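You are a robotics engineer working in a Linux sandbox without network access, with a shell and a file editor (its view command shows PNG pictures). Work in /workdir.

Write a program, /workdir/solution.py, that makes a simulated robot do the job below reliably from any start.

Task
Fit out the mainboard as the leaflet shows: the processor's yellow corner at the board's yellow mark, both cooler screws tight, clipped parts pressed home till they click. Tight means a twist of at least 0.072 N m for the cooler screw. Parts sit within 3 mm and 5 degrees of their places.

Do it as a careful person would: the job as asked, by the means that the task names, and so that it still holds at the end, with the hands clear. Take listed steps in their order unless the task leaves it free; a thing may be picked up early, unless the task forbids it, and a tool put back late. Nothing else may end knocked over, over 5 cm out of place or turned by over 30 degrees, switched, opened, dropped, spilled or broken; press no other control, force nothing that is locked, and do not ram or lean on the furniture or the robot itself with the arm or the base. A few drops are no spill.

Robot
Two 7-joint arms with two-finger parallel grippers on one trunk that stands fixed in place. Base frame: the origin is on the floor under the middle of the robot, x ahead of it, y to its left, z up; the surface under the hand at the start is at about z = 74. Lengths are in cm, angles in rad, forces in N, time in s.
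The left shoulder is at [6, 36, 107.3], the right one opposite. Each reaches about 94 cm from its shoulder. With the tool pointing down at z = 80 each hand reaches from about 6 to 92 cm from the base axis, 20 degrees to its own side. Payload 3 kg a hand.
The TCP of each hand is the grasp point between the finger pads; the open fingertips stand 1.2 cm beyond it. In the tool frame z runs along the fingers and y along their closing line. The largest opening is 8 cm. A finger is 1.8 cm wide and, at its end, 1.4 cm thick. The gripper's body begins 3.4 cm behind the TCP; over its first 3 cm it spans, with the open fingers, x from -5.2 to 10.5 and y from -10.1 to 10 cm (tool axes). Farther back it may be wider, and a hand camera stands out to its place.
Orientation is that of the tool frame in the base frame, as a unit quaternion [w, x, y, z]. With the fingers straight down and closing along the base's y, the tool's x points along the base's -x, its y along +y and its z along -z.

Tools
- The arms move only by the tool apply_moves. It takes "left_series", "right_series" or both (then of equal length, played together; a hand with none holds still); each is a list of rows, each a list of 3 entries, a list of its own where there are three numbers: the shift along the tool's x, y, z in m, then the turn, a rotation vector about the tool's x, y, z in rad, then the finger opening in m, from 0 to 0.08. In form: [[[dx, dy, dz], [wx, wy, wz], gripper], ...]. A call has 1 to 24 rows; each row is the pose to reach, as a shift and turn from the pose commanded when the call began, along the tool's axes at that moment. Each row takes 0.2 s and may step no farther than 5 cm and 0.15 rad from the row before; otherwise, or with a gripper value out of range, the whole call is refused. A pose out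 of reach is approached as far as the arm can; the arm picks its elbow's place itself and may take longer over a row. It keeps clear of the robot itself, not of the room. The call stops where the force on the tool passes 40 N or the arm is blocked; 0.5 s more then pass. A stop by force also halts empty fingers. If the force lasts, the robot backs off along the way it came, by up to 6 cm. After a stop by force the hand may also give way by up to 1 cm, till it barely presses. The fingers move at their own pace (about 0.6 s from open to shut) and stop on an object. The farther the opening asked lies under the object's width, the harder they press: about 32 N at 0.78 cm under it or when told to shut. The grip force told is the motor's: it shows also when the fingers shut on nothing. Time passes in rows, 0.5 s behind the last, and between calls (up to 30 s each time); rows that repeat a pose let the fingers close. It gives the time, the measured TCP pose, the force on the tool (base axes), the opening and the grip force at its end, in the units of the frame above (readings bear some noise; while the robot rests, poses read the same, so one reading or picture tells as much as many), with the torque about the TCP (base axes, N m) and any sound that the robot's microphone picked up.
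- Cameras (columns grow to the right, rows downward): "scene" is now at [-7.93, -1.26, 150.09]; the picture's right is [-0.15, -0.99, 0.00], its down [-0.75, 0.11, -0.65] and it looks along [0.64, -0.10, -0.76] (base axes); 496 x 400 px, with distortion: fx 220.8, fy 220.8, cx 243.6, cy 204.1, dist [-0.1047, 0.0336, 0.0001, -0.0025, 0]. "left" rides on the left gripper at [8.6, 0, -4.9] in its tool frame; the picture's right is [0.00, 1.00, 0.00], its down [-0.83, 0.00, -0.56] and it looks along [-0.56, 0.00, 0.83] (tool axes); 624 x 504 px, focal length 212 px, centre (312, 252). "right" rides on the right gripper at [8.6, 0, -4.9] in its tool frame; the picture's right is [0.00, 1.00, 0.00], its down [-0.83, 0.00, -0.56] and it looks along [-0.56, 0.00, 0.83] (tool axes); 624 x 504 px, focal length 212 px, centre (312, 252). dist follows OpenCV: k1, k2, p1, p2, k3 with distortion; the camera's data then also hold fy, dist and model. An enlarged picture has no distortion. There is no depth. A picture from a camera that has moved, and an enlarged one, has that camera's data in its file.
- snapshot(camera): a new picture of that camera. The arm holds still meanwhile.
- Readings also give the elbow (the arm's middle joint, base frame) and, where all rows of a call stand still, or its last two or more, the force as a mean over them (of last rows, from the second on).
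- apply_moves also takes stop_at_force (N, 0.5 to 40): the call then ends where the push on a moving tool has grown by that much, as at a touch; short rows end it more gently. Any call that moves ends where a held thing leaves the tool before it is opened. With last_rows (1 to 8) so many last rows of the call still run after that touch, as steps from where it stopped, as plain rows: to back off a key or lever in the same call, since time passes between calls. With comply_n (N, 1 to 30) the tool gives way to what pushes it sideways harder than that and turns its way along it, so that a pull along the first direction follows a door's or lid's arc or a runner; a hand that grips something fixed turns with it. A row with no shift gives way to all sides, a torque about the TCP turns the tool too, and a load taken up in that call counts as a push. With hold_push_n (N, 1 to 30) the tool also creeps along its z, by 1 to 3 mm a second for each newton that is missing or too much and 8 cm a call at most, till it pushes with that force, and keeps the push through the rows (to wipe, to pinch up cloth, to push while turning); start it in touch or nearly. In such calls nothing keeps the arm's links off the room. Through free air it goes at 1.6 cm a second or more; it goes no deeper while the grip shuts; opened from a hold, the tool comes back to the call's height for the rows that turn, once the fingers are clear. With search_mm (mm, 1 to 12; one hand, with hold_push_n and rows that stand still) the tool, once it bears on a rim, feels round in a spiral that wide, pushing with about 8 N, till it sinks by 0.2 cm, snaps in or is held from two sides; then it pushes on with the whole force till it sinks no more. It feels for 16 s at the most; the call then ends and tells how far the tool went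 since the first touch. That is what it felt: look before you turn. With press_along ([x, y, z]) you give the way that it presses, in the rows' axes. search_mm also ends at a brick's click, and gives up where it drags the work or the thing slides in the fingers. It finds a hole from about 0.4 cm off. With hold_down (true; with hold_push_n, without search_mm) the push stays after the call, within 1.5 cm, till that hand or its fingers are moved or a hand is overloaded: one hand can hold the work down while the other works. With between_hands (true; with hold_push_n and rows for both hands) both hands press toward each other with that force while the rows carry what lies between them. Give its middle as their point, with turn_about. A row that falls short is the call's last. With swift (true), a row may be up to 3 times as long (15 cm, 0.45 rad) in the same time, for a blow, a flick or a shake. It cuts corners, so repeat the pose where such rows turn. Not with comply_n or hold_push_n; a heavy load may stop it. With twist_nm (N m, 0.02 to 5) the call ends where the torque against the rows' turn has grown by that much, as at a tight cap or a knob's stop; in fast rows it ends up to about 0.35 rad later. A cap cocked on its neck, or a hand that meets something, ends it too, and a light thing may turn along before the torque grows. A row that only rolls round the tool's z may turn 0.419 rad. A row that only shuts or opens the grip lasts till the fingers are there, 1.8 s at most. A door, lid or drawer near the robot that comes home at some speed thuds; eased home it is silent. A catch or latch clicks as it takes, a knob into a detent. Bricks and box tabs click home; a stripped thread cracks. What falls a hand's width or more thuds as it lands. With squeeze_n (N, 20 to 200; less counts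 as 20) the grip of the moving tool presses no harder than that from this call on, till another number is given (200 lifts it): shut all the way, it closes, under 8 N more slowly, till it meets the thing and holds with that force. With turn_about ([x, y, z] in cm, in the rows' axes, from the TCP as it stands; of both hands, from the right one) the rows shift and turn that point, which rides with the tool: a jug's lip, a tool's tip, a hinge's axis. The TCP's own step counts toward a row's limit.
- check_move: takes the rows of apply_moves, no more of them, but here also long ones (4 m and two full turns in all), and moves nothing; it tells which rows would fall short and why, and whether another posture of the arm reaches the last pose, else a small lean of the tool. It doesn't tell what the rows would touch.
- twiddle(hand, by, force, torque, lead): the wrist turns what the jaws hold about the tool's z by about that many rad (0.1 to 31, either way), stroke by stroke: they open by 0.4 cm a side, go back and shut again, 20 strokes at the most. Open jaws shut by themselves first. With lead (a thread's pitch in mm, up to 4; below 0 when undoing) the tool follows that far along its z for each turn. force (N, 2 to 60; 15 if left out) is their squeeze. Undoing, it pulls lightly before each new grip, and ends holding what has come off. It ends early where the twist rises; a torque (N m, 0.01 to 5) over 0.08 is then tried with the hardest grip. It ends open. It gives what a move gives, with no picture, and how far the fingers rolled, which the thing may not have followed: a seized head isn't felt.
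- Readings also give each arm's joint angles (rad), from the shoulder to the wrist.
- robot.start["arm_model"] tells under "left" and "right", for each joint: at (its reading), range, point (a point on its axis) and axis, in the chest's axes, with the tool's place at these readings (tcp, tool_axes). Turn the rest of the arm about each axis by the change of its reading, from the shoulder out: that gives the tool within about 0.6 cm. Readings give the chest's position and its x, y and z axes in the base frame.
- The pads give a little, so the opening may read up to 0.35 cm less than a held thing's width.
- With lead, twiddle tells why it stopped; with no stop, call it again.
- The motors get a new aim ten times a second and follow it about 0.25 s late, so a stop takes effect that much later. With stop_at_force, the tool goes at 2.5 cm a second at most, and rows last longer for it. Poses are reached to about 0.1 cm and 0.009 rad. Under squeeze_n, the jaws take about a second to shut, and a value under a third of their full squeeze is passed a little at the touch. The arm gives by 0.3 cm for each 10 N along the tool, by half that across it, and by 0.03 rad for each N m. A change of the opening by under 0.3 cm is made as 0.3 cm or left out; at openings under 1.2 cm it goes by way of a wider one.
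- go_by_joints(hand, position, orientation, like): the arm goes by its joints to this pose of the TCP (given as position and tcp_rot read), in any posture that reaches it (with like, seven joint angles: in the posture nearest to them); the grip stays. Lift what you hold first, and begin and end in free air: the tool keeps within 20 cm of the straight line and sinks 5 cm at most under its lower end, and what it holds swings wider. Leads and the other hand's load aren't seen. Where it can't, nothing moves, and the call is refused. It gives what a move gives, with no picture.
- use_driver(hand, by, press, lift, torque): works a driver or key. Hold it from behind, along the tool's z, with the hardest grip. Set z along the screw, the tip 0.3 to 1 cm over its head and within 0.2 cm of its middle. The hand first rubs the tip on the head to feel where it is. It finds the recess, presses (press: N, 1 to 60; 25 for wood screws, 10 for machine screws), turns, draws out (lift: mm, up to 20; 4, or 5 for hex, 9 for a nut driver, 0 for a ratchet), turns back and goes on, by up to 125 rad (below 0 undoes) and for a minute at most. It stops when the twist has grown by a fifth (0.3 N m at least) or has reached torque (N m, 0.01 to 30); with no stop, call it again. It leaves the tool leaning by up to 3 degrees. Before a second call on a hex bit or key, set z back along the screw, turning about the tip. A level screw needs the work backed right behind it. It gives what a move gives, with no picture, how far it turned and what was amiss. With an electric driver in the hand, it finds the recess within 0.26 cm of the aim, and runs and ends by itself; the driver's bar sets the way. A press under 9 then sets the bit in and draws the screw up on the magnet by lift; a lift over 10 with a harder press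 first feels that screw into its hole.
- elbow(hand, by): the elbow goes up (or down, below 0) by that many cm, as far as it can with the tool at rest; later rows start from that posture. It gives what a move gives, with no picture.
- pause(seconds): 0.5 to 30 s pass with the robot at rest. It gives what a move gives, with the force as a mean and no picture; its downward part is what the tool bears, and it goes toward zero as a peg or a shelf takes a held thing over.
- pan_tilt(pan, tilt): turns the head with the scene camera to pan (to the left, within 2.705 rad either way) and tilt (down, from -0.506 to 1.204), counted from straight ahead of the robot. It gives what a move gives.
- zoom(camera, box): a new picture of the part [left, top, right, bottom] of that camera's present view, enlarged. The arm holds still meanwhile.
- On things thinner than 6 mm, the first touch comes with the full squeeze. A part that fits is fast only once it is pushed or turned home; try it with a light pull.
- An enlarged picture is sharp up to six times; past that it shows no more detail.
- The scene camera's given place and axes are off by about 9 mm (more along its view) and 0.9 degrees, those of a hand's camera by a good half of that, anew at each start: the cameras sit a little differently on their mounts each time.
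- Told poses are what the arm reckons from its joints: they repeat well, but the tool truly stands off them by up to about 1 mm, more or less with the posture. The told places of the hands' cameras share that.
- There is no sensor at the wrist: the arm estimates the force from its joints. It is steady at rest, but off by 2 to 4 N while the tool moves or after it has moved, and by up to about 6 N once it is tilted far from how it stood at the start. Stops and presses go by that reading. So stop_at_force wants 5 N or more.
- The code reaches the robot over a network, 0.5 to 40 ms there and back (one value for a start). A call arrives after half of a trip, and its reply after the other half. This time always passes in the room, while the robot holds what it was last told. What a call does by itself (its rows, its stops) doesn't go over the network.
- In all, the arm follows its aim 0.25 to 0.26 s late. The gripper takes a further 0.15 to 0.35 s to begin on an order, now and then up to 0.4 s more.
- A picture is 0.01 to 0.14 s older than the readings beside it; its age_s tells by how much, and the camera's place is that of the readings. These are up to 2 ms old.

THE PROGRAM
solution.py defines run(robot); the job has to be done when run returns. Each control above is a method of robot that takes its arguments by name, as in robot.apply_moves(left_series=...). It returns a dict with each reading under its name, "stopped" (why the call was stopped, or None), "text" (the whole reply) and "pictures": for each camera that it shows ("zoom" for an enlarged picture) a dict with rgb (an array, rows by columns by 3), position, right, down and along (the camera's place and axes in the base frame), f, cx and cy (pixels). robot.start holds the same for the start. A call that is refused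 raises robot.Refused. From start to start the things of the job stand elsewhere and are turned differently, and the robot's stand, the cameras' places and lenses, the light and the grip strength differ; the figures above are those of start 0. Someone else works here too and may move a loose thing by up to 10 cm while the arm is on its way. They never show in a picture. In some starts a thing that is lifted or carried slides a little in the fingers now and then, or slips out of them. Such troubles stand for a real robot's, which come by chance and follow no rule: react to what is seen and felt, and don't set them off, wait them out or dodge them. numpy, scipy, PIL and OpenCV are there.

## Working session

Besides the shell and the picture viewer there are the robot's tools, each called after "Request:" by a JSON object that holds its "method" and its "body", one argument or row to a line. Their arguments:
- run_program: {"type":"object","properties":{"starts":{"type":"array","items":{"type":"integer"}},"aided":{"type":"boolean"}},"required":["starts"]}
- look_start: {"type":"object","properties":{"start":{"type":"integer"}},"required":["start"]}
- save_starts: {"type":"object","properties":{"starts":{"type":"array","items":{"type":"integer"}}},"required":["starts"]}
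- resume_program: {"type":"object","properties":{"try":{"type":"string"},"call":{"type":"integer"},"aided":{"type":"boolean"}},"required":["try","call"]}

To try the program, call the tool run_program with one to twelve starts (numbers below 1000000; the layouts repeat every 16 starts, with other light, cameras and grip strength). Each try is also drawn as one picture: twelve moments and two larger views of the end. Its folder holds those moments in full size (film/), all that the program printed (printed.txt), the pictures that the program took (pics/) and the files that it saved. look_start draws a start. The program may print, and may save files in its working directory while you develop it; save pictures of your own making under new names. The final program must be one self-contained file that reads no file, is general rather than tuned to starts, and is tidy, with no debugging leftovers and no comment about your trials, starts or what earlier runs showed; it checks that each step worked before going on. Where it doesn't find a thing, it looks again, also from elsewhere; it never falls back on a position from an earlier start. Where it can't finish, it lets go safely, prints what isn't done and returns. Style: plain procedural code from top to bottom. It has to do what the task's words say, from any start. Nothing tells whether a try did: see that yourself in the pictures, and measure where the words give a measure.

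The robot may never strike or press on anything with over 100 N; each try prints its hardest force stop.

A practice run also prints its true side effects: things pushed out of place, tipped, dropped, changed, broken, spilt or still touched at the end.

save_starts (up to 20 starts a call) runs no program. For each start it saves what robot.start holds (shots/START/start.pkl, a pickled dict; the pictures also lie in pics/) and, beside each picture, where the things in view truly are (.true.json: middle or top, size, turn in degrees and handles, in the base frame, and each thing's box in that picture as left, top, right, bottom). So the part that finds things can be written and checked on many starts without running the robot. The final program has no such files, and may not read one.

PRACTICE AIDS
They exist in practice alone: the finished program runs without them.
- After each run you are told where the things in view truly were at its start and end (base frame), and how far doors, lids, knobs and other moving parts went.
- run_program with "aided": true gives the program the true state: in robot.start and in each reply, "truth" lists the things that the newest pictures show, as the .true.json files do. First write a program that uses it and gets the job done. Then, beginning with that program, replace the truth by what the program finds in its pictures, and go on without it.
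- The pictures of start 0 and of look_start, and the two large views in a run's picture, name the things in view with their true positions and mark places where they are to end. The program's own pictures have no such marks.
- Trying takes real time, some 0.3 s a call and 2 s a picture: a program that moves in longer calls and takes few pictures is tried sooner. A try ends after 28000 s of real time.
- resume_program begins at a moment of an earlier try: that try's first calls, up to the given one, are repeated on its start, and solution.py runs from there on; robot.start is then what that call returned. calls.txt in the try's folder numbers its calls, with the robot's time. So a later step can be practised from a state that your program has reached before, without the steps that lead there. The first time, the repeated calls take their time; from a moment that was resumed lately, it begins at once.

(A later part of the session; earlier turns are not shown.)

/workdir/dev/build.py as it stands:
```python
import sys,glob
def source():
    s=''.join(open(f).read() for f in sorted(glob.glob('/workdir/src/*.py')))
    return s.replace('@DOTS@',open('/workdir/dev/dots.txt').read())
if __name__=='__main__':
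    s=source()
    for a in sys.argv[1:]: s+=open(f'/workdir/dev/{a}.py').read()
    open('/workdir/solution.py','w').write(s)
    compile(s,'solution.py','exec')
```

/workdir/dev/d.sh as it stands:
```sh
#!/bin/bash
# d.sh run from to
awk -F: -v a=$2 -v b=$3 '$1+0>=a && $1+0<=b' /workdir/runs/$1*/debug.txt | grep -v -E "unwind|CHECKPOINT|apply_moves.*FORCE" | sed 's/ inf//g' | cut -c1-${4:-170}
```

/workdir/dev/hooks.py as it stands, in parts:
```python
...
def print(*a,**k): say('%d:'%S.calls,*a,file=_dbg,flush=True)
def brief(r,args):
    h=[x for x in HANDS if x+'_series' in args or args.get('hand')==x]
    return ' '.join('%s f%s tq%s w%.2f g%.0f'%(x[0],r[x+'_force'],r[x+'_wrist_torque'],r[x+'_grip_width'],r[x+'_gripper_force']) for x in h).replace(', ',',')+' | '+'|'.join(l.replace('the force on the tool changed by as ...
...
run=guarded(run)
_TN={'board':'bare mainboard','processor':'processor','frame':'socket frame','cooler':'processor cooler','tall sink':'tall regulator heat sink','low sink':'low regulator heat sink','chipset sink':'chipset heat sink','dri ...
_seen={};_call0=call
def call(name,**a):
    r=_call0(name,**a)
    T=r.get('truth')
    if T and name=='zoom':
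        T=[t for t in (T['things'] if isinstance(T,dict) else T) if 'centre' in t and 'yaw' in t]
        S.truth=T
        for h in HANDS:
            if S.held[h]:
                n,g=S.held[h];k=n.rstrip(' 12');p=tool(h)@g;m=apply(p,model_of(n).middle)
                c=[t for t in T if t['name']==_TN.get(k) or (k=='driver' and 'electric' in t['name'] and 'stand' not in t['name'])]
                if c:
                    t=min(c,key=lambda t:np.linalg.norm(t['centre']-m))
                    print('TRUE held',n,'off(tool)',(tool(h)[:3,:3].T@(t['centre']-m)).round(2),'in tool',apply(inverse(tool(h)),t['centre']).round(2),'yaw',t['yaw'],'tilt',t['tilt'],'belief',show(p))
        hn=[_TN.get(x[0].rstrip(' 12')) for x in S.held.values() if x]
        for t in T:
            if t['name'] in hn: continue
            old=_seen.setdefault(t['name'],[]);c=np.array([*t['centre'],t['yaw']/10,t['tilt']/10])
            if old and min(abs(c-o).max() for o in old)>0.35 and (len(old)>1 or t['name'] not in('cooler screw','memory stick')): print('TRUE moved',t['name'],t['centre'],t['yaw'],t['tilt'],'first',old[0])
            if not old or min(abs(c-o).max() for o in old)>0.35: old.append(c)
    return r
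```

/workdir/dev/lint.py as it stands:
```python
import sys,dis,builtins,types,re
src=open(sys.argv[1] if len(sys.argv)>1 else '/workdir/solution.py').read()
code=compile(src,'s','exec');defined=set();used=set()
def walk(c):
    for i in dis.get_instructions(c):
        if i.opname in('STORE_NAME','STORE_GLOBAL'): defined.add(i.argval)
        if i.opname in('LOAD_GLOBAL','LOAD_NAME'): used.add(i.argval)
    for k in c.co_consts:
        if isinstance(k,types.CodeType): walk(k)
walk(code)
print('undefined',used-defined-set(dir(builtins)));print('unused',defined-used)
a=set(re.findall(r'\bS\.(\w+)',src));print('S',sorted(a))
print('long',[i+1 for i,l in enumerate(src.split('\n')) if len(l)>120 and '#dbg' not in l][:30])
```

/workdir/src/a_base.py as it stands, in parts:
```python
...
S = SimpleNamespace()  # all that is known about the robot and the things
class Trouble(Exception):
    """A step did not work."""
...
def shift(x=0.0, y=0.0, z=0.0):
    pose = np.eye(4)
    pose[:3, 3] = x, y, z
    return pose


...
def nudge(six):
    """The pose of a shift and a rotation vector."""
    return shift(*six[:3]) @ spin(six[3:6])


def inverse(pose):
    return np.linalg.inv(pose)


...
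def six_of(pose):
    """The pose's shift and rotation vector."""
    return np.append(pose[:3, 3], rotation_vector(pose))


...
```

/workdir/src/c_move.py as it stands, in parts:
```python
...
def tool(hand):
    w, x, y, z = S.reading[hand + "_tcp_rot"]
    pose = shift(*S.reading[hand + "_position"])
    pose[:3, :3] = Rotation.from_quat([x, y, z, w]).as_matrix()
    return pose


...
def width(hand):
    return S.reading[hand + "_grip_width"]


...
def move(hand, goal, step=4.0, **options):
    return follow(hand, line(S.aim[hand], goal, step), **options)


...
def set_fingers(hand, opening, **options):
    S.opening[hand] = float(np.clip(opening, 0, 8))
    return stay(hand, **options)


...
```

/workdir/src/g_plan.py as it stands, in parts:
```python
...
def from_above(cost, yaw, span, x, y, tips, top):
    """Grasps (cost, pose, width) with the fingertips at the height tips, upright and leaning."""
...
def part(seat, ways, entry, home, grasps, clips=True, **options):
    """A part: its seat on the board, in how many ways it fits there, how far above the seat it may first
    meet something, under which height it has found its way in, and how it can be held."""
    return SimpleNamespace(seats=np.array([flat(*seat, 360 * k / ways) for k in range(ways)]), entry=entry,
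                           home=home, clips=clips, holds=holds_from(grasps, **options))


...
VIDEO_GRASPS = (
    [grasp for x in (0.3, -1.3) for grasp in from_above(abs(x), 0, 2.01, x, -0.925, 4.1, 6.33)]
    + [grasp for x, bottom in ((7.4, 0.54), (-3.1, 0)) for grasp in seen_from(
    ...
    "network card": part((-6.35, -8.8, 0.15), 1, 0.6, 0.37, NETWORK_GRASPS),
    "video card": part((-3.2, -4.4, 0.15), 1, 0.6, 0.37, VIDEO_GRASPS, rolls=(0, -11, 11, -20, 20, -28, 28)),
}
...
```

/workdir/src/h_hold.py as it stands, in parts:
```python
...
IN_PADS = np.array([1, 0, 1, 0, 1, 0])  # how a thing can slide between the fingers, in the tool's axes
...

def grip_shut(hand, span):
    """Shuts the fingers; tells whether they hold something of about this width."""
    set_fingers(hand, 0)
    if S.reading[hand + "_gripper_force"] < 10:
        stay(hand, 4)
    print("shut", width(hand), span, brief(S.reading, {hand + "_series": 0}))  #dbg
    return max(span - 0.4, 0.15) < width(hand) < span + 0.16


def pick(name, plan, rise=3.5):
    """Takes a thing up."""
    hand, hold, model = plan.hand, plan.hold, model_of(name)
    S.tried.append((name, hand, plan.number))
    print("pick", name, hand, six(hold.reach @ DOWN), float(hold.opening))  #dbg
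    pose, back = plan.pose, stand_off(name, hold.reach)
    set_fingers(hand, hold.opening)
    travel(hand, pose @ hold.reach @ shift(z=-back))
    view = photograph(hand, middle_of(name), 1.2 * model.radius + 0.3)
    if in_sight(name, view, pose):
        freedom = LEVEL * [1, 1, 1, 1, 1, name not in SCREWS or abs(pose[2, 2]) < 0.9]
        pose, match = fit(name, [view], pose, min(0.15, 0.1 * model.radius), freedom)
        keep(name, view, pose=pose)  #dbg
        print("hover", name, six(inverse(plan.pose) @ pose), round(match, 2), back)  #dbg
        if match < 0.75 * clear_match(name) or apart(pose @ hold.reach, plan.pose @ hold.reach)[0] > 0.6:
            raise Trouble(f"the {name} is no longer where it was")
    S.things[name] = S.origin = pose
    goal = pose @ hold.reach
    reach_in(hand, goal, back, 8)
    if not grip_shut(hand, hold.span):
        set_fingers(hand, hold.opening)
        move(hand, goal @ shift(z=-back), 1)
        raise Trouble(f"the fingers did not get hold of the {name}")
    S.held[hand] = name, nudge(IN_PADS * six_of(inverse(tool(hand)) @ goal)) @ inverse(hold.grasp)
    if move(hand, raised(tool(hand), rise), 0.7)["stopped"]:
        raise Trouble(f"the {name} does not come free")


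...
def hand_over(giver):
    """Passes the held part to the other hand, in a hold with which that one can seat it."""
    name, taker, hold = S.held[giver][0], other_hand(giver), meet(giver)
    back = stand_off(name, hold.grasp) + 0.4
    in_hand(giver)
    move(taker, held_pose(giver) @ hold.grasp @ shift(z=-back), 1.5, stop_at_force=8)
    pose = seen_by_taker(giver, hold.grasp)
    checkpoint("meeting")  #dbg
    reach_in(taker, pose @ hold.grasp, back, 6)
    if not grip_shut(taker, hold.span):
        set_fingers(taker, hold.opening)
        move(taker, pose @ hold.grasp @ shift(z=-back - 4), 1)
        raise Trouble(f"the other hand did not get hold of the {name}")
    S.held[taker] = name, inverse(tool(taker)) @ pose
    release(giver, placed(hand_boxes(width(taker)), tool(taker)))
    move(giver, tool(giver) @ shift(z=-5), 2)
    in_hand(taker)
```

```bash
cd /workdir; for s in 160 170 174; do echo == $s; n=$(grep -m1 "inspect video" runs/037_start$s/debug.txt | cut -d: -f1); dev/d.sh 037_start$s $n 300 165 | grep -v -E "seat costs|dots|reach in|push (18|25|30)" | sed 's/video card//; s/TRUE held//'; done
```

```text
== 160
168: TRUE moved network card [65.1, -5.7, 78.8] 173.0 0 first [ 59.1 -43.   77.6  -8.1   0.1]
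168: inspect  (63.66 -48.65 76.30 y-22.0 t90.0) (63.69 -48.59 76.30 y-21.8 t90.0) 0.64 [1.288]
171: inspect  (63.66 -48.65 76.30 y-22.0 t90.0) (63.75 -48.62 76.84 y-22.0 t94.3) 0.68 [1.4]
171: plan  False 18
171: pick  right [7.40 0.10 3.44 | -90.0 -0.0 0.0] 6.59
176: hover  [0.01 0.03 -0.03 | 0.0 -0.2 0.0] 0.9 2.0
180: shut 5.59 5.79 r f[-0.8,-2.2,-2.4] tq[0.29,0.19,0.2] w5.59 g42 | 
183:   off(tool) [ 0.18 -0.02 -0.08] in tool [5.85 0.04 0.98] yaw -21.0 tilt 94 belief (63.76 -48.57 80.33 y-22.0 t94.4)
183: in hand  [0.02 0.08 -0.02 | -0.0 0.2 -0.2] 0.95 5.59
183: handover (46.58 -3.43 81.69 y179.9 t48.4) [0.30 -0.93 5.30 | 0.0 -0.0 0.0] 2.01
193:   off(tool) [ 0.08  0.02 -0.03] in tool [5.78 0.14 0.99] yaw -179.0 tilt 49 belief (46.62 -3.36 81.78 y179.8 t48.5)
193: in hand  [0.03 0.01 -0.01 | -0.0 -0.2 -0.1] 0.8 5.59
196:   off(tool) [ 0.14  0.03 -0.  ] in tool [5.86 0.15 1.02] yaw -179.0 tilt 49 belief (46.67 -3.36 81.79 y-180.0 t48.5)
196: taker sees [-0.01 -0.03 -0.03 | -0.4 -0.2 -0.2] 0.66
200: shut 2.11 2.01 l f[1.0,0.3,1.3] tq[-0.01,0.01,-0.28] w2.11 g42 | 
205:   off(tool) [0.1  0.09 0.07] in tool [-1.38  0.06  1.97] yaw -180.0 tilt 49 belief (46.60 -3.39 81.80 y180.0 t49.0)
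205: in hand  [0.07 0.00 -0.08 | -0.3 0.2 -0.2] 0.72 2.11
216:   off(tool) [0.06 0.04 0.18] in tool [-1.35  0.04  2.01] yaw 173.0 tilt 1 belief (62.25 -10.34 78.01 y173.1 t0.1)
217:   off(tool) [0.06 0.04 0.18] in tool [-1.35  0.04  2.01] yaw 173.0 tilt 1 belief (62.25 -10.34 78.01 y173.1 t0.1)
217: in hand  [0.03 0.00 -0.01 | -0.0 0.2 -0.0] 0.76 2.11
219: over [-0.04 0.03 0.91 | 0.1 0.2 0.1]
220: lowered [-0.04 0.05 0.45 | 0.1 0.1 -0.0]
221: lowered [-0.05 0.06 0.45 | 0.2 0.1 -0.0]
224:   off(tool) [-0.06 -0.02  0.15] in tool [-1.43 -0.03  1.97] yaw 173.0 tilt 1 belief (62.37 -10.42 77.18 y173.0 t0.1)
225:   off(tool) [-0.06 -0.02  0.15] in tool [-1.43 -0.03  1.97] yaw 173.0 tilt 1 belief (62.37 -10.42 77.18 y173.0 t0.1)
225: in hand  [0.06 -0.00 0.03 | 0.2 -0.4 0.0] 0.79 2.11
227: over [0.03 0.01 0.87 | -0.2 -0.3 -0.0]
228: lowered [-0.00 0.06 0.36 | 0.3 -0.3 -0.0]
231:     apply_moves l f[-9.5,9.9,26.3] tq[-0.27,0.07,-0.1] w2.11 g42 | heard: snap
231: seated [-0.05 0.01 0.24 | 0.3 -0.2 -0.0]
== 170
211: TRUE moved network card [48.2, -23.6, 78.8] 6.0 0 first [ 45.  -42.2  77.6  -8.7   0.1]
211: inspect  (52.39 -50.15 75.20 y-179.8 t25.0) (52.60 -50.08 75.20 y-178.5 t25.0) 0.65 [1.25]
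214: inspect  (52.39 -50.15 75.20 y-179.8 t25.0) (52.55 -50.27 74.83 y-179.2 t27.1) 0.76 [1.393]
214: plan  False 74 1.3
214: pick  right [0.30 -0.93 5.30 | -0.0 -0.0 -180.0] 2.8099999999999996
219: hover  [0.01 0.14 -0.07 | -0.0 0.0 0.1] 0.54 3.0
223: shut 2.1 2.01 r f[-1.3,-1.1,0.5] tq[0.42,0.36,0.08] w2.10 g41 | 
226:   off(tool) [ 0.07 -0.06  0.07] in tool [1.49 0.   2.  ] yaw -179.0 tilt 28 belief (52.56 -50.40 78.29 y-179.0 t27.1)
226: in hand  [0.01 -0.01 -0.11 | 0.1 0.1 -0.0] 0.75 2.1
232:   off(tool) [ 0.01 -0.05  0.11] in tool [ 1.44 -0.01  1.92] yaw 6.0 tilt 0 belief (49.87 -18.44 77.94 y5.5 t0.1)
233:   off(tool) [ 0.01 -0.05  0.11] in tool [ 1.44 -0.01  1.92] yaw 6.0 tilt 0 belief (49.87 -18.44 77.94 y5.5 t0.1)
233: in hand  [-0.00 -0.00 -0.04 | 0.0 -0.1 0.0] 0.73 2.1
235: over [-0.06 0.00 0.90 | 0.0 0.2 -0.1]
236: lowered [-0.04 -0.03 0.45 | -0.1 0.2 -0.0]
237: lowered [-0.01 -0.02 0.44 | 0.0 0.2 -0.0]
240:   off(tool) [-0.02 -0.08  0.17] in tool [ 1.41 -0.04  1.94] yaw 6.0 tilt 0 belief (49.89 -18.47 77.20 y5.5 t0.3)
241:   off(tool) [-0.02 -0.08  0.17] in tool [ 1.41 -0.04  1.94] yaw 6.0 tilt 0 belief (49.89 -18.47 77.20 y5.5 t0.3)
241: in hand  [0.00 -0.00 -0.01 | 0.0 -0.0 0.0] 0.75 2.1
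243: over [0.00 0.01 0.93 | 0.0 0.2 -0.1]
244: lowered [0.01 0.05 0.70 | 0.0 0.3 -0.1]
245: lowered [0.02 -0.01 0.44 | -0.0 -0.0 -0.0]
246:     apply_moves r f[-1.3,0.5,-3.1] tq[0.24,0.05,-0.21] w2.10 g40 | the right tool went since the first touch: [-0.05, -0.04, 0.02]|stopped in row 4 (right hand)
246: searched [-0.03 -0.04 0.44 | -0.0 -0.0 -0.0] r f[-1.3,0.5,-3.1] tq[0.24,0.05,-0.21] w2.10 g40 | the right tool went since the first touch: [-0.05, -0.04, 0.02]|
248:     apply_moves r f[-8.6,-2.7,22.4] tq[0.15,0.43,-0.1] w2.10 g41 | heard: snap
248: seated [0.03 -0.03 0.31 | 0.1 -0.0 0.1]
== 174
167: TRUE moved network card [54.7, 2.2, 78.8] -88.0 0 first [ 63.3 -31.4  77.6  -7.7   0.1]
167: inspect  (71.33 -27.59 74.60 y-77.1 t0.0) (71.26 -27.56 74.60 y-78.2 t0.0) 0.6 [1.218]
170: inspect  (71.33 -27.59 74.60 y-77.1 t0.0) (71.22 -27.69 74.70 y-77.7 t1.5) 0.6 [1.198]
170: plan  False 117 0.9
170: pick  right [0.30 -0.93 5.30 | -0.0 -0.0 -180.0] 2.8099999999999996
174: hover  [0.15 -0.21 0.01 | 0.0 0.0 0.5] 0.75 3.0
178: shut 2.09 2.01 r f[-0.6,-0.1,1.3] tq[-0.1,-0.13,0.35] w2.09 g32 | 
181:   off(tool) [-0.19 -0.03  0.14] in tool [1.24 0.03 2.06] yaw -77.0 tilt 1 belief (70.96 -27.86 78.22 y-77.4 t1.4)
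181: TRUE moved card holder [63.1, -31.9, 75.4] -77.0 0 first [ 63.5 -31.9  75.4  -7.7   0. ]
181: in hand  [-0.00 -0.06 0.26 | -0.1 -1.0 0.0] 0.82 2.09
184:   off(tool) [-0.13  0.04 -0.19] in tool [1.26 0.05 2.02] yaw -88.0 tilt 0 belief (59.68 0.13 78.04 y-87.8 t0.2)
185:   off(tool) [-0.13  0.04 -0.19] in tool [1.26 0.05 2.02] yaw -88.0 tilt 0 belief (59.68 0.13 78.04 y-87.8 t0.2)
185: in hand  [-0.19 0.12 -0.34 | 0.3 -0.0 0.0] 0.81 2.09
187: over [0.02 -0.02 0.89 | 0.2 0.1 -0.1]
188: lowered [-0.06 0.00 0.40 | 0.2 0.1 0.1]
189: lowered [-0.05 -0.00 0.38 | 0.1 0.0 -0.1]
192:   off(tool) [ 0.04 -0.11  0.23] in tool [1.24 0.   2.1 ] yaw -88.0 tilt 0 belief (59.72 0.11 77.26 y-88.1 t0.2)
193:   off(tool) [ 0.04 -0.11  0.23] in tool [1.24 0.   2.1 ] yaw -88.0 tilt 0 belief (59.72 0.11 77.26 y-88.1 t0.2)
193: in hand  [-0.01 -0.00 0.00 | -0.0 0.0 0.0] 0.75 2.09
201: over [0.06 0.07 0.96 | 0.1 0.0 -0.0]
202: lowered [-0.04 -0.01 0.39 | 0.1 0.0 -0.0]
203: lowered [-0.03 -0.02 0.37 | 0.2 -0.1 -0.0]
206:     apply_moves r f[-11.5,-4.2,28.4] tq[-0.36,0.11,0.12] w2.09 g32 | heard: snap
206: seated [-0.10 -0.02 0.24 | 0.2 -0.1 0.1]
```

```bash
cd /workdir; python3 - <<'EOF'
def sub(path, old, new, count=1):
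    s=open(path).read()
    assert old in s, (path, old[:60])
    open(path,'w').write(s.replace(old,new,count))
sub('src/g_plan.py','from_above(abs(x), 0, 2.01, x, -0.925, 4.1, 6.33)','from_above(abs(x), 0, 2.1, x, -0.975, 4.1, 6.33)')
sub('src/g_plan.py','part((-3.2, -4.4, 0.15), 1, 0.6, 0.37, VIDEO','part((-3.2, -4.4, 0.15), 1, 0.8, 0.55, VIDEO')
sub('src/h_hold.py','''def grip_shut(hand, span):
    """Shuts the fingers; tells whether they hold something of about this width."""
''','''def grip_shut(hand, name, pose, hold, askew=0.0):
    """Shuts the fingers on a thing; tells whether they hold it. Caught askew, it may seem that much wider."""
''')
sub('src/h_hold.py','''    print("shut", width(hand), span, brief(S.reading, {hand + "_series": 0}))  #dbg
    return max(span - 0.4, 0.15) < width(hand) < span + 0.16
''','''    print("shut", width(hand), hold.span, brief(S.reading, {hand + "_series": 0}))  #dbg
    if not max(hold.span - 0.4, 0.15) < width(hand) < hold.span + 0.16 + askew:
        set_fingers(hand, hold.opening)
        return False
    S.held[hand] = name, nudge(IN_PADS * six_of(inverse(tool(hand)) @ pose @ hold.reach)) @ inverse(hold.grasp)
    return True
''')
sub('src/h_hold.py','''    if not grip_shut(hand, hold.span):
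        set_fingers(hand, hold.opening)
        move(hand, goal @ shift(z=-back), 1)
        raise Trouble(f"the fingers did not get hold of the {name}")
    S.held[hand] = name, nudge(IN_PADS * six_of(inverse(tool(hand)) @ goal)) @ inverse(hold.grasp)
''','''    if not grip_shut(hand, name, pose, hold, 0 if hold.square else 0.35):
        move(hand, goal @ shift(z=-back), 1)
        raise Trouble(f"the fingers did not get hold of the {name}")
''')
sub('src/h_hold.py','''    if not grip_shut(taker, hold.span):
        set_fingers(taker, hold.opening)
''','''    if not grip_shut(taker, name, pose, hold, 0.1 * hold.span):
''')
sub('src/h_hold.py','''    S.held[taker] = name, inverse(tool(taker)) @ pose
''','')
EOF
python3 dev/build.py hooks && python3 dev/lint.py | head -1
```

```text
undefined set()
```

Request:
{"method": "run_program", "body": {
  "starts": [177,178,179,180,182,183,185,187],
  "aided": true
}}

```text
start 177: the program ran to its end; ended at 860 s after 544 calls; force stops 0; side effects: none; picture: runs/038_start177/film.png
truly, at the start (base frame, cm): bare mainboard middle [58.8, -0.1, 76.1], turned 86.0 degrees; processor middle [47.0, 18.7, 75.7], turned -103.0 degrees; socket frame middle [51.2, 41.6, 74.4], turned -92.0 degrees; processor cooler middle [69.2, 34.4, 75.8], turned -98.0 degrees; tall regulator heat sink middle [54.9, 51.4, 75.1], turned -6.0 degrees; low regulator heat sink middle [53.5, 28.8, 74.7], turned -72.0 degrees; chipset heat sink middle [66.8, 45.4, 74.6], turned -90.0 degrees; drive heat sink middle [45.3, 29.3, 74.5], turned -135.0 degrees; cooler screw middle [68.3, 25.1, 74.4], turned -43.0 degrees; cooler screw middle [68.9, 20.8, 74.4], turned -27.0 degrees; cooler fan middle [78.4, 21.5,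 74.7], turned -105.0 degrees; memory stick middle [46.8, -24.0, 76.3], turned 180.0 degrees; memory stick middle [51.2, -24.0, 76.3], turned 180.0 degrees; video card middle [71.6, -22.3, 75.5], turned -142.0 degrees; network card middle [57.1, -24.5, 77.6], turned -90.0 degrees; card holder middle [57.2, -25.0, 75.4], turned -90.0 degrees
truly, at the end (base frame, cm): bare mainboard middle [58.9, -0.1, 76.1], turned 86.0 degrees; processor middle [54.8, -1.3, 76.1], turned 86.0 degrees; socket frame middle [54.8, -1.3, 76.0], turned 86.0 degrees; processor cooler middle [54.8, -1.2, 78.1], turned -94.0 degrees; tall regulator heat sink middle [53.9, -8.4, 76.9], turned -94.0 degrees; low regulator heat sink middle [50.0, -0.9, 76.5], turned -94.0 degrees; chipset heat sink middle [66.2, 7.5, 76.4], turned 86.0 degrees; drive heat sink middle [60.0, -3.8, 76.3], turned -94.0 degrees; cooler screw middle [44.8, -19.4, 74.6], turned 50.0 degrees; cooler fan middle [78.4, 21.5, 74.7], turned -105.0 degrees; memory stick middle [46.8, -24.0, 76.3], turned 180.0 degrees; memory stick middle [51.2, -24.0, 76.3], turned 180.0 degrees; video card middle [71.6, -22.3, 75.5], turned -142.0 degrees; network card middle [57.1, -24.5, 77.6], turned -90.0 degrees; card holder middle [57.2, -25.0, 75.4], turned -90.0 degrees; processor rest middle [47.0, 18.6, 74.7], turned -103.0 degrees
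127 the frame has slipped out of the fingers
314 the cooler is no longer where it was
517 the screw 2 has slipped out of the fingers
538 no hand can take the screw 2
541 no hand can take the screw 2
544 no hand can take the screw 2
enough

start 178: the program ran to its end; ended at 825 s after 512 calls; force stops 0; side effects: none; picture: runs/038_start178/film.png
truly, at the start (base frame, cm): bare mainboard middle [51.8, -10.0, 76.1], turned -90.0 degrees; processor middle [38.4, 10.9, 75.7], turned -90.0 degrees; socket frame middle [35.2, -2.4, 74.4], turned -53.0 degrees; processor cooler middle [59.8, 18.2, 75.8], turned -87.0 degrees; tall regulator heat sink middle [46.3, 17.4, 75.1], turned -160.0 degrees; low regulator heat sink middle [67.0, 0.2, 74.7], turned -76.0 degrees; chipset heat sink middle [70.9, 25.7, 74.6], turned -65.0 degrees; drive heat sink middle [46.3, 35.8, 74.5], turned 36.0 degrees; cooler screw middle [38.3, 3.9, 74.4], turned -114.0 degrees; cooler screw middle [53.2, 15.2, 74.4], turned -102.0 degrees; cooler fan middle [37.1, 23.3, 74.7], turned 34.0 degrees; memory stick middle [36.2, -40.0, 76.3], turned -164.0 degrees; memory stick middle [40.4, -38.7, 76.3], turned -164.0 degrees; video card middle [62.0, -27.7, 75.4], turned -14.0 degrees; network card middle [46.3, -37.5, 77.6], turned -73.0 degrees; cross screwdriver middle [68.4, -46.0, 84.1], turned -52.0 degrees
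truly, at the end (base frame, cm): bare mainboard middle [51.8, -10.0, 76.1], turned -90.0 degrees; processor middle [55.8, -8.6, 76.1], turned -90.0 degrees; socket frame middle [55.8, -8.6, 76.0], turned 90.0 degrees; processor cooler middle [55.8, -8.6, 78.1], turned -90.0 degrees; tall regulator heat sink middle [56.2, -1.4, 76.9], turned 90.0 degrees; low regulator heat sink middle [60.6, -8.6, 76.5], turned 90.0 degrees; chipset heat sink middle [45.0, -18.0, 76.4], turned -90.0 degrees; drive heat sink middle [50.4, -6.4, 76.3], turned -90.0 degrees; cooler screw middle [38.3, 3.9, 74.4], turned -114.0 degrees; cooler screw middle [53.2, 15.2, 74.4], turned -102.0 degrees; cooler fan middle [37.1, 23.3, 74.7], turned 34.0 degrees; memory stick middle [36.2, -40.0, 76.3], turned -164.0 degrees; memory stick middle [40.4, -38.7, 76.3], turned -164.0 degrees; video card middle [62.0, -27.7, 75.4], turned -14.0 degrees; network card middle [46.3, -37.5, 77.6], turned -73.0 degrees; leaflet middle [81.5, -3.1, 87.3], turned -91.0 degrees
137 the frame has slipped out of the fingers
447 no hand can take the screw 1
453 no hand can take the screw 1
505 no hand can take the screw 1
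509 no hand can take the screw 1
512 no hand can take the screw 1
enough

start 179: the program ran to its end; ended at 1502 s after 1014 calls; force stops 0; side effects: mb video is still touched; picture: runs/038_start179/film.png
truly, at the start (base frame, cm): bare mainboard middle [51.9, -14.4, 76.1], turned 1.0 degrees; processor middle [42.2, 8.2, 75.7], turned -100.0 degrees; socket frame middle [52.7, 17.6, 74.4], turned -77.0 degrees; processor cooler middle [72.5, 8.1, 75.8], turned -72.0 degrees; tall regulator heat sink middle [47.9, 36.4, 75.1], turned 63.0 degrees; low regulator heat sink middle [66.7, 22.9, 74.7], turned -32.0 degrees; chipset heat sink middle [39.9, 21.2, 74.6], turned 83.0 degrees; drive heat sink middle [72.7, -15.4, 74.5], turned -84.0 degrees; cooler screw middle [61.1, 11.5, 74.4], turned 6.0 degrees; cooler screw middle [44.4, 1.4, 74.4], turned -96.0 degrees; cooler fan middle [89.4, 14.9, 74.7], turned -86.0 degrees; memory stick middle [42.2, -45.2, 76.3], turned -166.0 degrees; memory stick middle [46.5, -44.2, 76.3], turned -166.0 degrees; video card middle [66.9, -34.7, 75.4], turned -37.0 degrees; network card middle [52.4, -43.2, 77.6], turned -76.0 degrees; screw block middle [55.3, 4.5, 74.7], turned 0.0 degrees
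truly, at the end (base frame, cm): bare mainboard middle [51.9, -14.4, 76.1], turned 1.0 degrees; processor middle [50.5, -10.4, 76.1], turned 1.0 degrees; socket frame middle [50.4, -10.5, 76.0], turned 1.0 degrees; processor cooler middle [50.5, -10.5, 78.1], turned -179.0 degrees; tall regulator heat sink middle [43.3, -10.1, 76.9], turned 1.0 degrees; low regulator heat sink middle [50.4, -5.7, 76.5], turned -179.0 degrees; chipset heat sink middle [60.0, -21.1, 76.4], turned 1.0 degrees; drive heat sink middle [48.3, -15.9, 76.3], turned -179.0 degrees; cooler screw middle [55.2, -10.4, 76.6], turned -122.0 degrees; cooler screw middle [45.8, -10.5, 76.6], turned 49.0 degrees; cooler fan middle [50.5, -10.5, 80.1], turned 91.0 degrees; memory stick middle [58.5, -11.6, 77.6], turned 1.0 degrees; memory stick middle [60.9, -11.5, 77.6], turned 1.0 degrees; video card middle [64.3, 12.9, 82.7], turned -150.0 degrees; network card middle [46.6, -23.9, 78.8], turned 1.0 degrees; screw block middle [55.3, 4.5, 74.7], turned 0.0 degrees
230 the drive sink is no longer where it was
552 the right hand has no clear way
578 the right hand has no clear way
834 the left hand has no clear way
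923 the right hand has no clear way
1014 the left hand has no clear way
enough

start 180: the program ran to its end; ended at 1000 s after 627 calls; force stops 0; side effects: none; picture: runs/038_start180/film.png
truly, at the start (base frame, cm): bare mainboard middle [47.3, -16.4, 76.1], turned -89.0 degrees; processor middle [44.7, 3.3, 75.7], turned -87.0 degrees; socket frame middle [42.3, 14.6, 74.4], turned -63.0 degrees; processor cooler middle [71.6, 11.5, 75.8], turned 102.0 degrees; tall regulator heat sink middle [62.0, 22.9, 75.1], turned -126.0 degrees; low regulator heat sink middle [64.5, -11.7, 74.7], turned -1.0 degrees; chipset heat sink middle [53.1, 14.6, 74.6], turned -95.0 degrees; drive heat sink middle [53.2, 25.6, 74.5], turned 32.0 degrees; cooler fan middle [76.1, 22.7, 74.7], turned 14.0 degrees; memory stick middle [41.1, -46.6, 76.3], turned -160.0 degrees; memory stick middle [45.2, -45.1, 76.3], turned -160.0 degrees; video card middle [67.6, -22.4, 75.1], turned 88.0 degrees; network card middle [51.0, -43.5, 77.6], turned -70.0 degrees; processor rest middle [44.7, 3.3, 74.7], turned -87.0 degrees; screw block middle [55.3, 4.5, 74.7], turned 0.0 degrees; card holder middle [51.2, -43.9, 75.4], turned -70.0 degrees
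truly, at the end (base frame, cm): bare mainboard middle [47.3, -16.4, 76.1], turned -89.0 degrees; processor middle [51.3, -15.0, 76.1], turned -89.0 degrees; socket frame middle [51.3, -15.0, 76.0], turned -180.0 degrees; processor cooler middle [51.3, -15.0, 78.1], turned 91.0 degrees; tall regulator heat sink middle [51.6, -7.7, 76.9], turned -89.0 degrees; low regulator heat sink middle [56.1, -14.9, 76.5], turned -89.0 degrees; chipset heat sink middle [40.6, -24.5, 76.4], turned -89.0 degrees; drive heat sink middle [45.9, -12.8, 76.3], turned 91.0 degrees; cooler screw middle [51.4, -19.6, 77.1], turned -105.0 degrees; cooler screw middle [61.2, -7.8, 74.3], turned 147.0 degrees; cooler fan middle [76.1, 22.7, 74.7], turned 14.0 degrees; memory stick middle [41.1, -46.6, 76.3], turned -160.0 degrees; memory stick middle [45.2, -45.1, 76.3], turned -160.0 degrees; video card middle [67.6, -22.4, 75.1], turned 88.0 degrees; network card middle [51.0, -43.5, 77.6], turned -70.0 degrees; screw block middle [55.3, 4.5, 74.7], turned 0.0 degrees
truly, parts that move: way bar (green end pushed in: it drives in; red: o slides from -5 (shut) to 5 (open) mm: 5 at the start, 5 to 5 on the way, 5 at the end
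103 the processor has slipped out of the fingers
189 the processor is not to be seen
218 no hand can take the processor
265 no hand can take the processor
272 no hand can take the processor
627 the screw 2 is no longer where it was
enough

start 182: the program ran to its end; ended at 1115 s after 776 calls; force stops 0; side effects: none; picture: runs/038_start182/film.png
truly, at the start (base frame, cm): bare mainboard middle [51.4, -10.5, 76.1], turned -94.0 degrees; processor middle [48.5, 18.3, 75.7], turned -83.0 degrees; socket frame middle [32.2, 23.2, 74.4], turned 77.0 degrees; processor cooler middle [72.0, 20.1, 75.8], turned -75.0 degrees; tall regulator heat sink middle [62.9, 10.1, 75.1], turned 61.0 degrees; low regulator heat sink middle [46.6, 25.9, 74.7], turned -44.0 degrees; chipset heat sink middle [38.6, 10.5, 74.6], turned 8.0 degrees; drive heat sink middle [57.0, 26.0, 74.5], turned 141.0 degrees; cooler screw middle [65.9, 3.6, 74.4], turned 71.0 degrees; cooler screw middle [58.1, 15.4, 74.4], turned -132.0 degrees; cooler fan middle [47.3, 36.2, 74.7], turned -27.0 degrees; memory stick middle [41.4, -39.5, 76.3], turned -177.0 degrees; memory stick middle [45.8, -39.3, 76.3], turned -177.0 degrees; video card middle [56.6, -48.5, 75.7], turned -20.0 degrees; network card middle [51.8, -39.5, 77.6], turned -87.0 degrees; cross screwdriver middle [71.6, -42.4, 84.1], turned -95.0 degrees
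truly, at the end (base frame, cm): bare mainboard middle [50.8, -10.3, 76.1], turned -93.0 degrees; processor middle [54.9, -9.1, 76.1], turned -93.0 degrees; socket frame middle [54.9, -9.1, 76.0], turned -3.0 degrees; processor cooler middle [54.9, -9.1, 78.1], turned -93.0 degrees; tall regulator heat sink middle [55.7, -1.9, 76.9], turned 87.0 degrees; low regulator heat sink middle [59.7, -9.4, 76.5], turned -93.0 degrees; chipset heat sink middle [43.6, -17.9, 76.4], turned 87.0 degrees; drive heat sink middle [49.6, -6.6, 76.3], turned 87.0 degrees; cooler screw middle [54.7, -13.8, 76.6], turned 137.0 degrees; cooler fan middle [54.9, -9.1, 80.1], turned -3.0 degrees; memory stick middle [53.3, -17.0, 77.6], turned -93.0 degrees; memory stick middle [53.1, -19.4, 77.6], turned -93.0 degrees; video card middle [45.6, -8.5, 79.2], turned -93.0 degrees; network card middle [41.8, -4.3, 78.8], turned -93.0 degrees; electric cross screwdriver middle [70.6, -50.6, 89.9], turned -96.0 degrees; way bar (green end pushed in: it drives in; red: o middle [70.2, -50.6, 84.8], slid to 0.5 (shut -0.5, open 0.5)
truly, parts that move: electric cross screwdriver shaft turns from 0 (shut) to 360 (open) degrees: -4602.5 at the start, -4602.5 to -4602.5 on the way, -4602.5 at the end; way bar (green end pushed in: it drives in; red: o slides from -5 (shut) to 5 (open) mm: 5 at the start, 5 to 5 on the way, 5 at the end
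455 the right hand has no clear way
485 the right hand has no clear way
513 the right hand has no clear way
573 the right hand has no clear way
574 the right hand has no clear way
776 ALL DONE

start 183: the program ran to its end; ended at 1084 s after 691 calls; force stops 0; side effects: mb drivers power is still touched; picture: runs/038_start183/film.png
truly, at the start (base frame, cm): bare mainboard middle [42.1, -12.3, 76.1], turned 177.0 degrees; processor middle [35.8, 4.7, 75.7], turned -94.0 degrees; socket frame middle [35.7, 13.5, 74.4], turned -88.0 degrees; processor cooler middle [70.2, 17.0, 75.8], turned -8.0 degrees; tall regulator heat sink middle [47.7, 31.8, 75.1], turned -64.0 degrees; low regulator heat sink middle [66.5, -21.0, 74.7], turned 59.0 degrees; chipset heat sink middle [41.3, 23.4, 74.6], turned -62.0 degrees; drive heat sink middle [61.6, -2.8, 74.5], turned 133.0 degrees; cooler screw middle [57.2, 11.3, 74.4], turned 92.0 degrees; cooler screw middle [49.6, 13.8, 74.4], turned -48.0 degrees; cooler fan middle [67.8, 28.1, 74.7], turned -128.0 degrees; memory stick middle [35.0, -43.8, 76.3], turned -179.0 degrees; memory stick middle [39.4, -43.8, 76.3], turned -179.0 degrees; video card middle [60.7, -34.6, 75.5], turned 52.0 degrees; network card middle [45.4, -44.2, 77.6], turned -89.0 degrees; screw block middle [50.3, 4.5, 74.7], turned 0.0 degrees
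truly, at the end (base frame, cm): bare mainboard middle [42.1, -12.3, 76.1], turned 177.0 degrees; processor cooler middle [43.3, -16.4, 78.1], turned -3.0 degrees; tall regulator heat sink middle [50.4, -17.2, 76.9], turned -3.0 degrees; low regulator heat sink middle [43.0, -21.2, 76.5], turned -3.0 degrees; chipset heat sink middle [34.5, -5.1, 76.4], turned 177.0 degrees; drive heat sink middle [45.8, -11.1, 76.3], turned -3.0 degrees; cooler screw middle [38.6, -16.1, 77.1], turned 149.0 degrees; cooler screw middle [48.0, -16.6, 77.1], turned -48.0 degrees; cooler fan middle [67.8, 28.1, 74.7], turned -128.0 degrees; memory stick middle [35.0, -43.8, 76.3], turned -179.0 degrees; memory stick middle [39.4, -43.8, 76.3], turned -179.0 degrees; video card middle [60.7, -34.6, 75.5], turned 52.0 degrees; network card middle [45.4, -44.2, 77.6], turned -89.0 degrees; electric cross screwdriver middle [68.6, -62.0, 97.9], turned -83.0 degrees; way bar (green end pushed in: it drives in; red: o middle [68.0, -62.0, 92.8], slid to 0.5 (shut -0.5, open 0.5); electric cross screwdriver shaft middle [68.4, -61.8, 87.5], turned to -238.3 degrees (shut 0.0, open 360.0)
truly, parts that move: way bar (green end pushed in: it drives in; red: o slides from -5 (shut) to 5 (open) mm: 5 at the start, 5 to 5 on the way, 5 at the end; electric cross screwdriver shaft turns from 0 (shut) to 360 (open) degrees: -238.3 at the start, -238.3 to -238.3 on the way, -238.3 at the end
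302 the cooler has slipped out of the fingers
486 the screw 2 has slipped out of the fingers
613 the right hand has no clear way
635 the right hand has no clear way
659 the right hand has no clear way
691 the right hand has no clear way
enough

start 185: the program ran to its end; ended at 1489 s after 1010 calls; force stops 0; side effects: none; picture: runs/038_start185/film.png
truly, at the start (base frame, cm): bare mainboard middle [73.0, -0.8, 76.1], turned -90.0 degrees; processor middle [61.5, 27.1, 75.7], turned -78.0 degrees; socket frame middle [55.8, -11.0, 74.4], turned -61.0 degrees; processor cooler middle [81.9, 39.5, 75.8], turned -87.0 degrees; tall regulator heat sink middle [57.2, 16.8, 75.1], turned -136.0 degrees; low regulator heat sink middle [78.2, 51.8, 74.7], turned 176.0 degrees; chipset heat sink middle [64.9, 42.5, 74.6], turned 45.0 degrees; drive heat sink middle [56.6, 8.6, 74.5], turned 132.0 degrees; cooler fan middle [93.0, 36.7, 74.7], turned -149.0 degrees; memory stick middle [63.3, -25.9, 76.3], turned 166.0 degrees; memory stick middle [67.6, -27.0, 76.3], turned 166.0 degrees; video card middle [75.6, -38.8, 75.7], turned 152.0 degrees; network card middle [73.2, -29.0, 77.6], turned -104.0 degrees; processor rest middle [61.5, 27.1, 74.7], turned -78.0 degrees; screw block middle [70.3, 19.5, 74.7], turned 0.0 degrees; card holder middle [73.2, -29.4, 75.4], turned -104.0 degrees
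truly, at the end (base frame, cm): bare mainboard middle [73.0, -0.8, 76.1], turned -90.0 degrees; processor middle [77.0, 0.5, 76.1], turned -90.0 degrees; socket frame middle [77.0, 0.6, 76.0], turned 179.0 degrees; processor cooler middle [77.0, 0.6, 78.1], turned -90.0 degrees; tall regulator heat sink middle [77.4, 7.8, 76.9], turned -90.0 degrees; low regulator heat sink middle [81.8, 0.6, 76.5], turned -90.0 degrees; chipset heat sink middle [66.2, -8.8, 76.4], turned 90.0 degrees; drive heat sink middle [71.6, 2.8, 76.3], turned 90.0 degrees; cooler screw middle [77.0, 5.3, 76.7], turned 4.0 degrees; cooler fan middle [77.0, 0.6, 80.1], turned 90.0 degrees; memory stick middle [75.8, -7.4, 77.6], turned -90.0 degrees; memory stick middle [75.8, -9.8, 77.6], turned -90.0 degrees; video card middle [67.6, 0.6, 79.2], turned -90.0 degrees; network card middle [63.6, 4.6, 78.8], turned -90.0 degrees; processor rest middle [61.5, 27.1, 74.7], turned -78.0 degrees
truly, parts that move: way bar (green end pushed in: it drives in; red: o slides from -5 (shut) to 5 (open) mm: 5 at the start, 5 to 5 on the way, 5 at the end; electric cross screwdriver shaft turns from 0 (shut) to 360 (open) degrees: -0 at the start, -4343.1 to -0 on the way, -4343.1 at the end
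491 the screw 2 cannot be seated as it is held
799 the fan does not click home
1010 ALL DONE

start 187: the program ran to its end; ended at 1350 s after 970 calls; force stops 0; side effects: none; picture: runs/038_start187/film.png
truly, at the start (base frame, cm): bare mainboard middle [67.1, -3.1, 76.1], turned -175.0 degrees; processor middle [57.5, 15.6, 75.7], turned -57.0 degrees; socket frame middle [78.8, 27.7, 74.4], turned -153.0 degrees; processor cooler middle [90.8, 27.3, 75.8], turned -155.0 degrees; tall regulator heat sink middle [54.3, 25.6, 75.1], turned 36.0 degrees; low regulator heat sink middle [85.7, 35.8, 74.7], turned 162.0 degrees; chipset heat sink middle [55.8, 39.1, 74.6], turned -66.0 degrees; drive heat sink middle [69.9, 39.9, 74.5], turned 55.0 degrees; cooler screw middle [64.6, 21.4, 74.4], turned 4.0 degrees; cooler fan middle [83.9, 44.3, 74.7], turned 100.0 degrees; memory stick middle [61.5, -30.6, 76.3], turned 177.0 degrees; memory stick middle [65.9, -30.8, 76.3], turned 177.0 degrees; video card middle [72.4, -18.9, 75.1], turned 1.0 degrees; network card middle [71.8, -31.7, 77.6], turned -93.0 degrees; processor rest middle [57.5, 15.6, 74.7], turned -57.0 degrees; card holder middle [71.8, -32.2, 75.4], turned -93.0 degrees
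truly, at the end (base frame, cm): bare mainboard middle [67.0, -3.0, 76.1], turned -175.0 degrees; processor middle [68.8, -6.8, 76.1], turned -175.0 degrees; socket frame middle [68.7, -6.9, 76.0], turned -175.0 degrees; processor cooler middle [68.8, -6.9, 78.1], turned 4.0 degrees; tall regulator heat sink middle [76.0, -6.6, 76.9], turned 5.0 degrees; low regulator heat sink middle [69.2, -11.6, 76.5], turned -175.0 degrees; chipset heat sink middle [58.5, 3.1, 76.4], turned 5.0 degrees; drive heat sink middle [70.5, -1.3, 76.3], turned 5.0 degrees; cooler screw middle [73.4, -6.5, 76.6], turned -124.0 degrees; cooler fan middle [68.8, -6.9, 80.1], turned -86.0 degrees; memory stick middle [60.7, -6.3, 77.6], turned -175.0 degrees; memory stick middle [58.3, -6.5, 77.6], turned -175.0 degrees; video card middle [68.1, 2.5, 79.2], turned -175.0 degrees; network card middle [71.7, 6.8, 78.8], turned -175.0 degrees; card holder middle [71.7, -32.1, 75.4], turned -93.0 degrees
truly, parts that move: way bar (green end pushed in: it drives in; red: o slides from -5 (shut) to 5 (open) mm: 5 at the start, 5 to 5 on the way, 5 at the end
301 the cooler has slipped out of the fingers
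326 the cooler has slipped out of the fingers
854 the video card does not click home
970 ALL DONE
```

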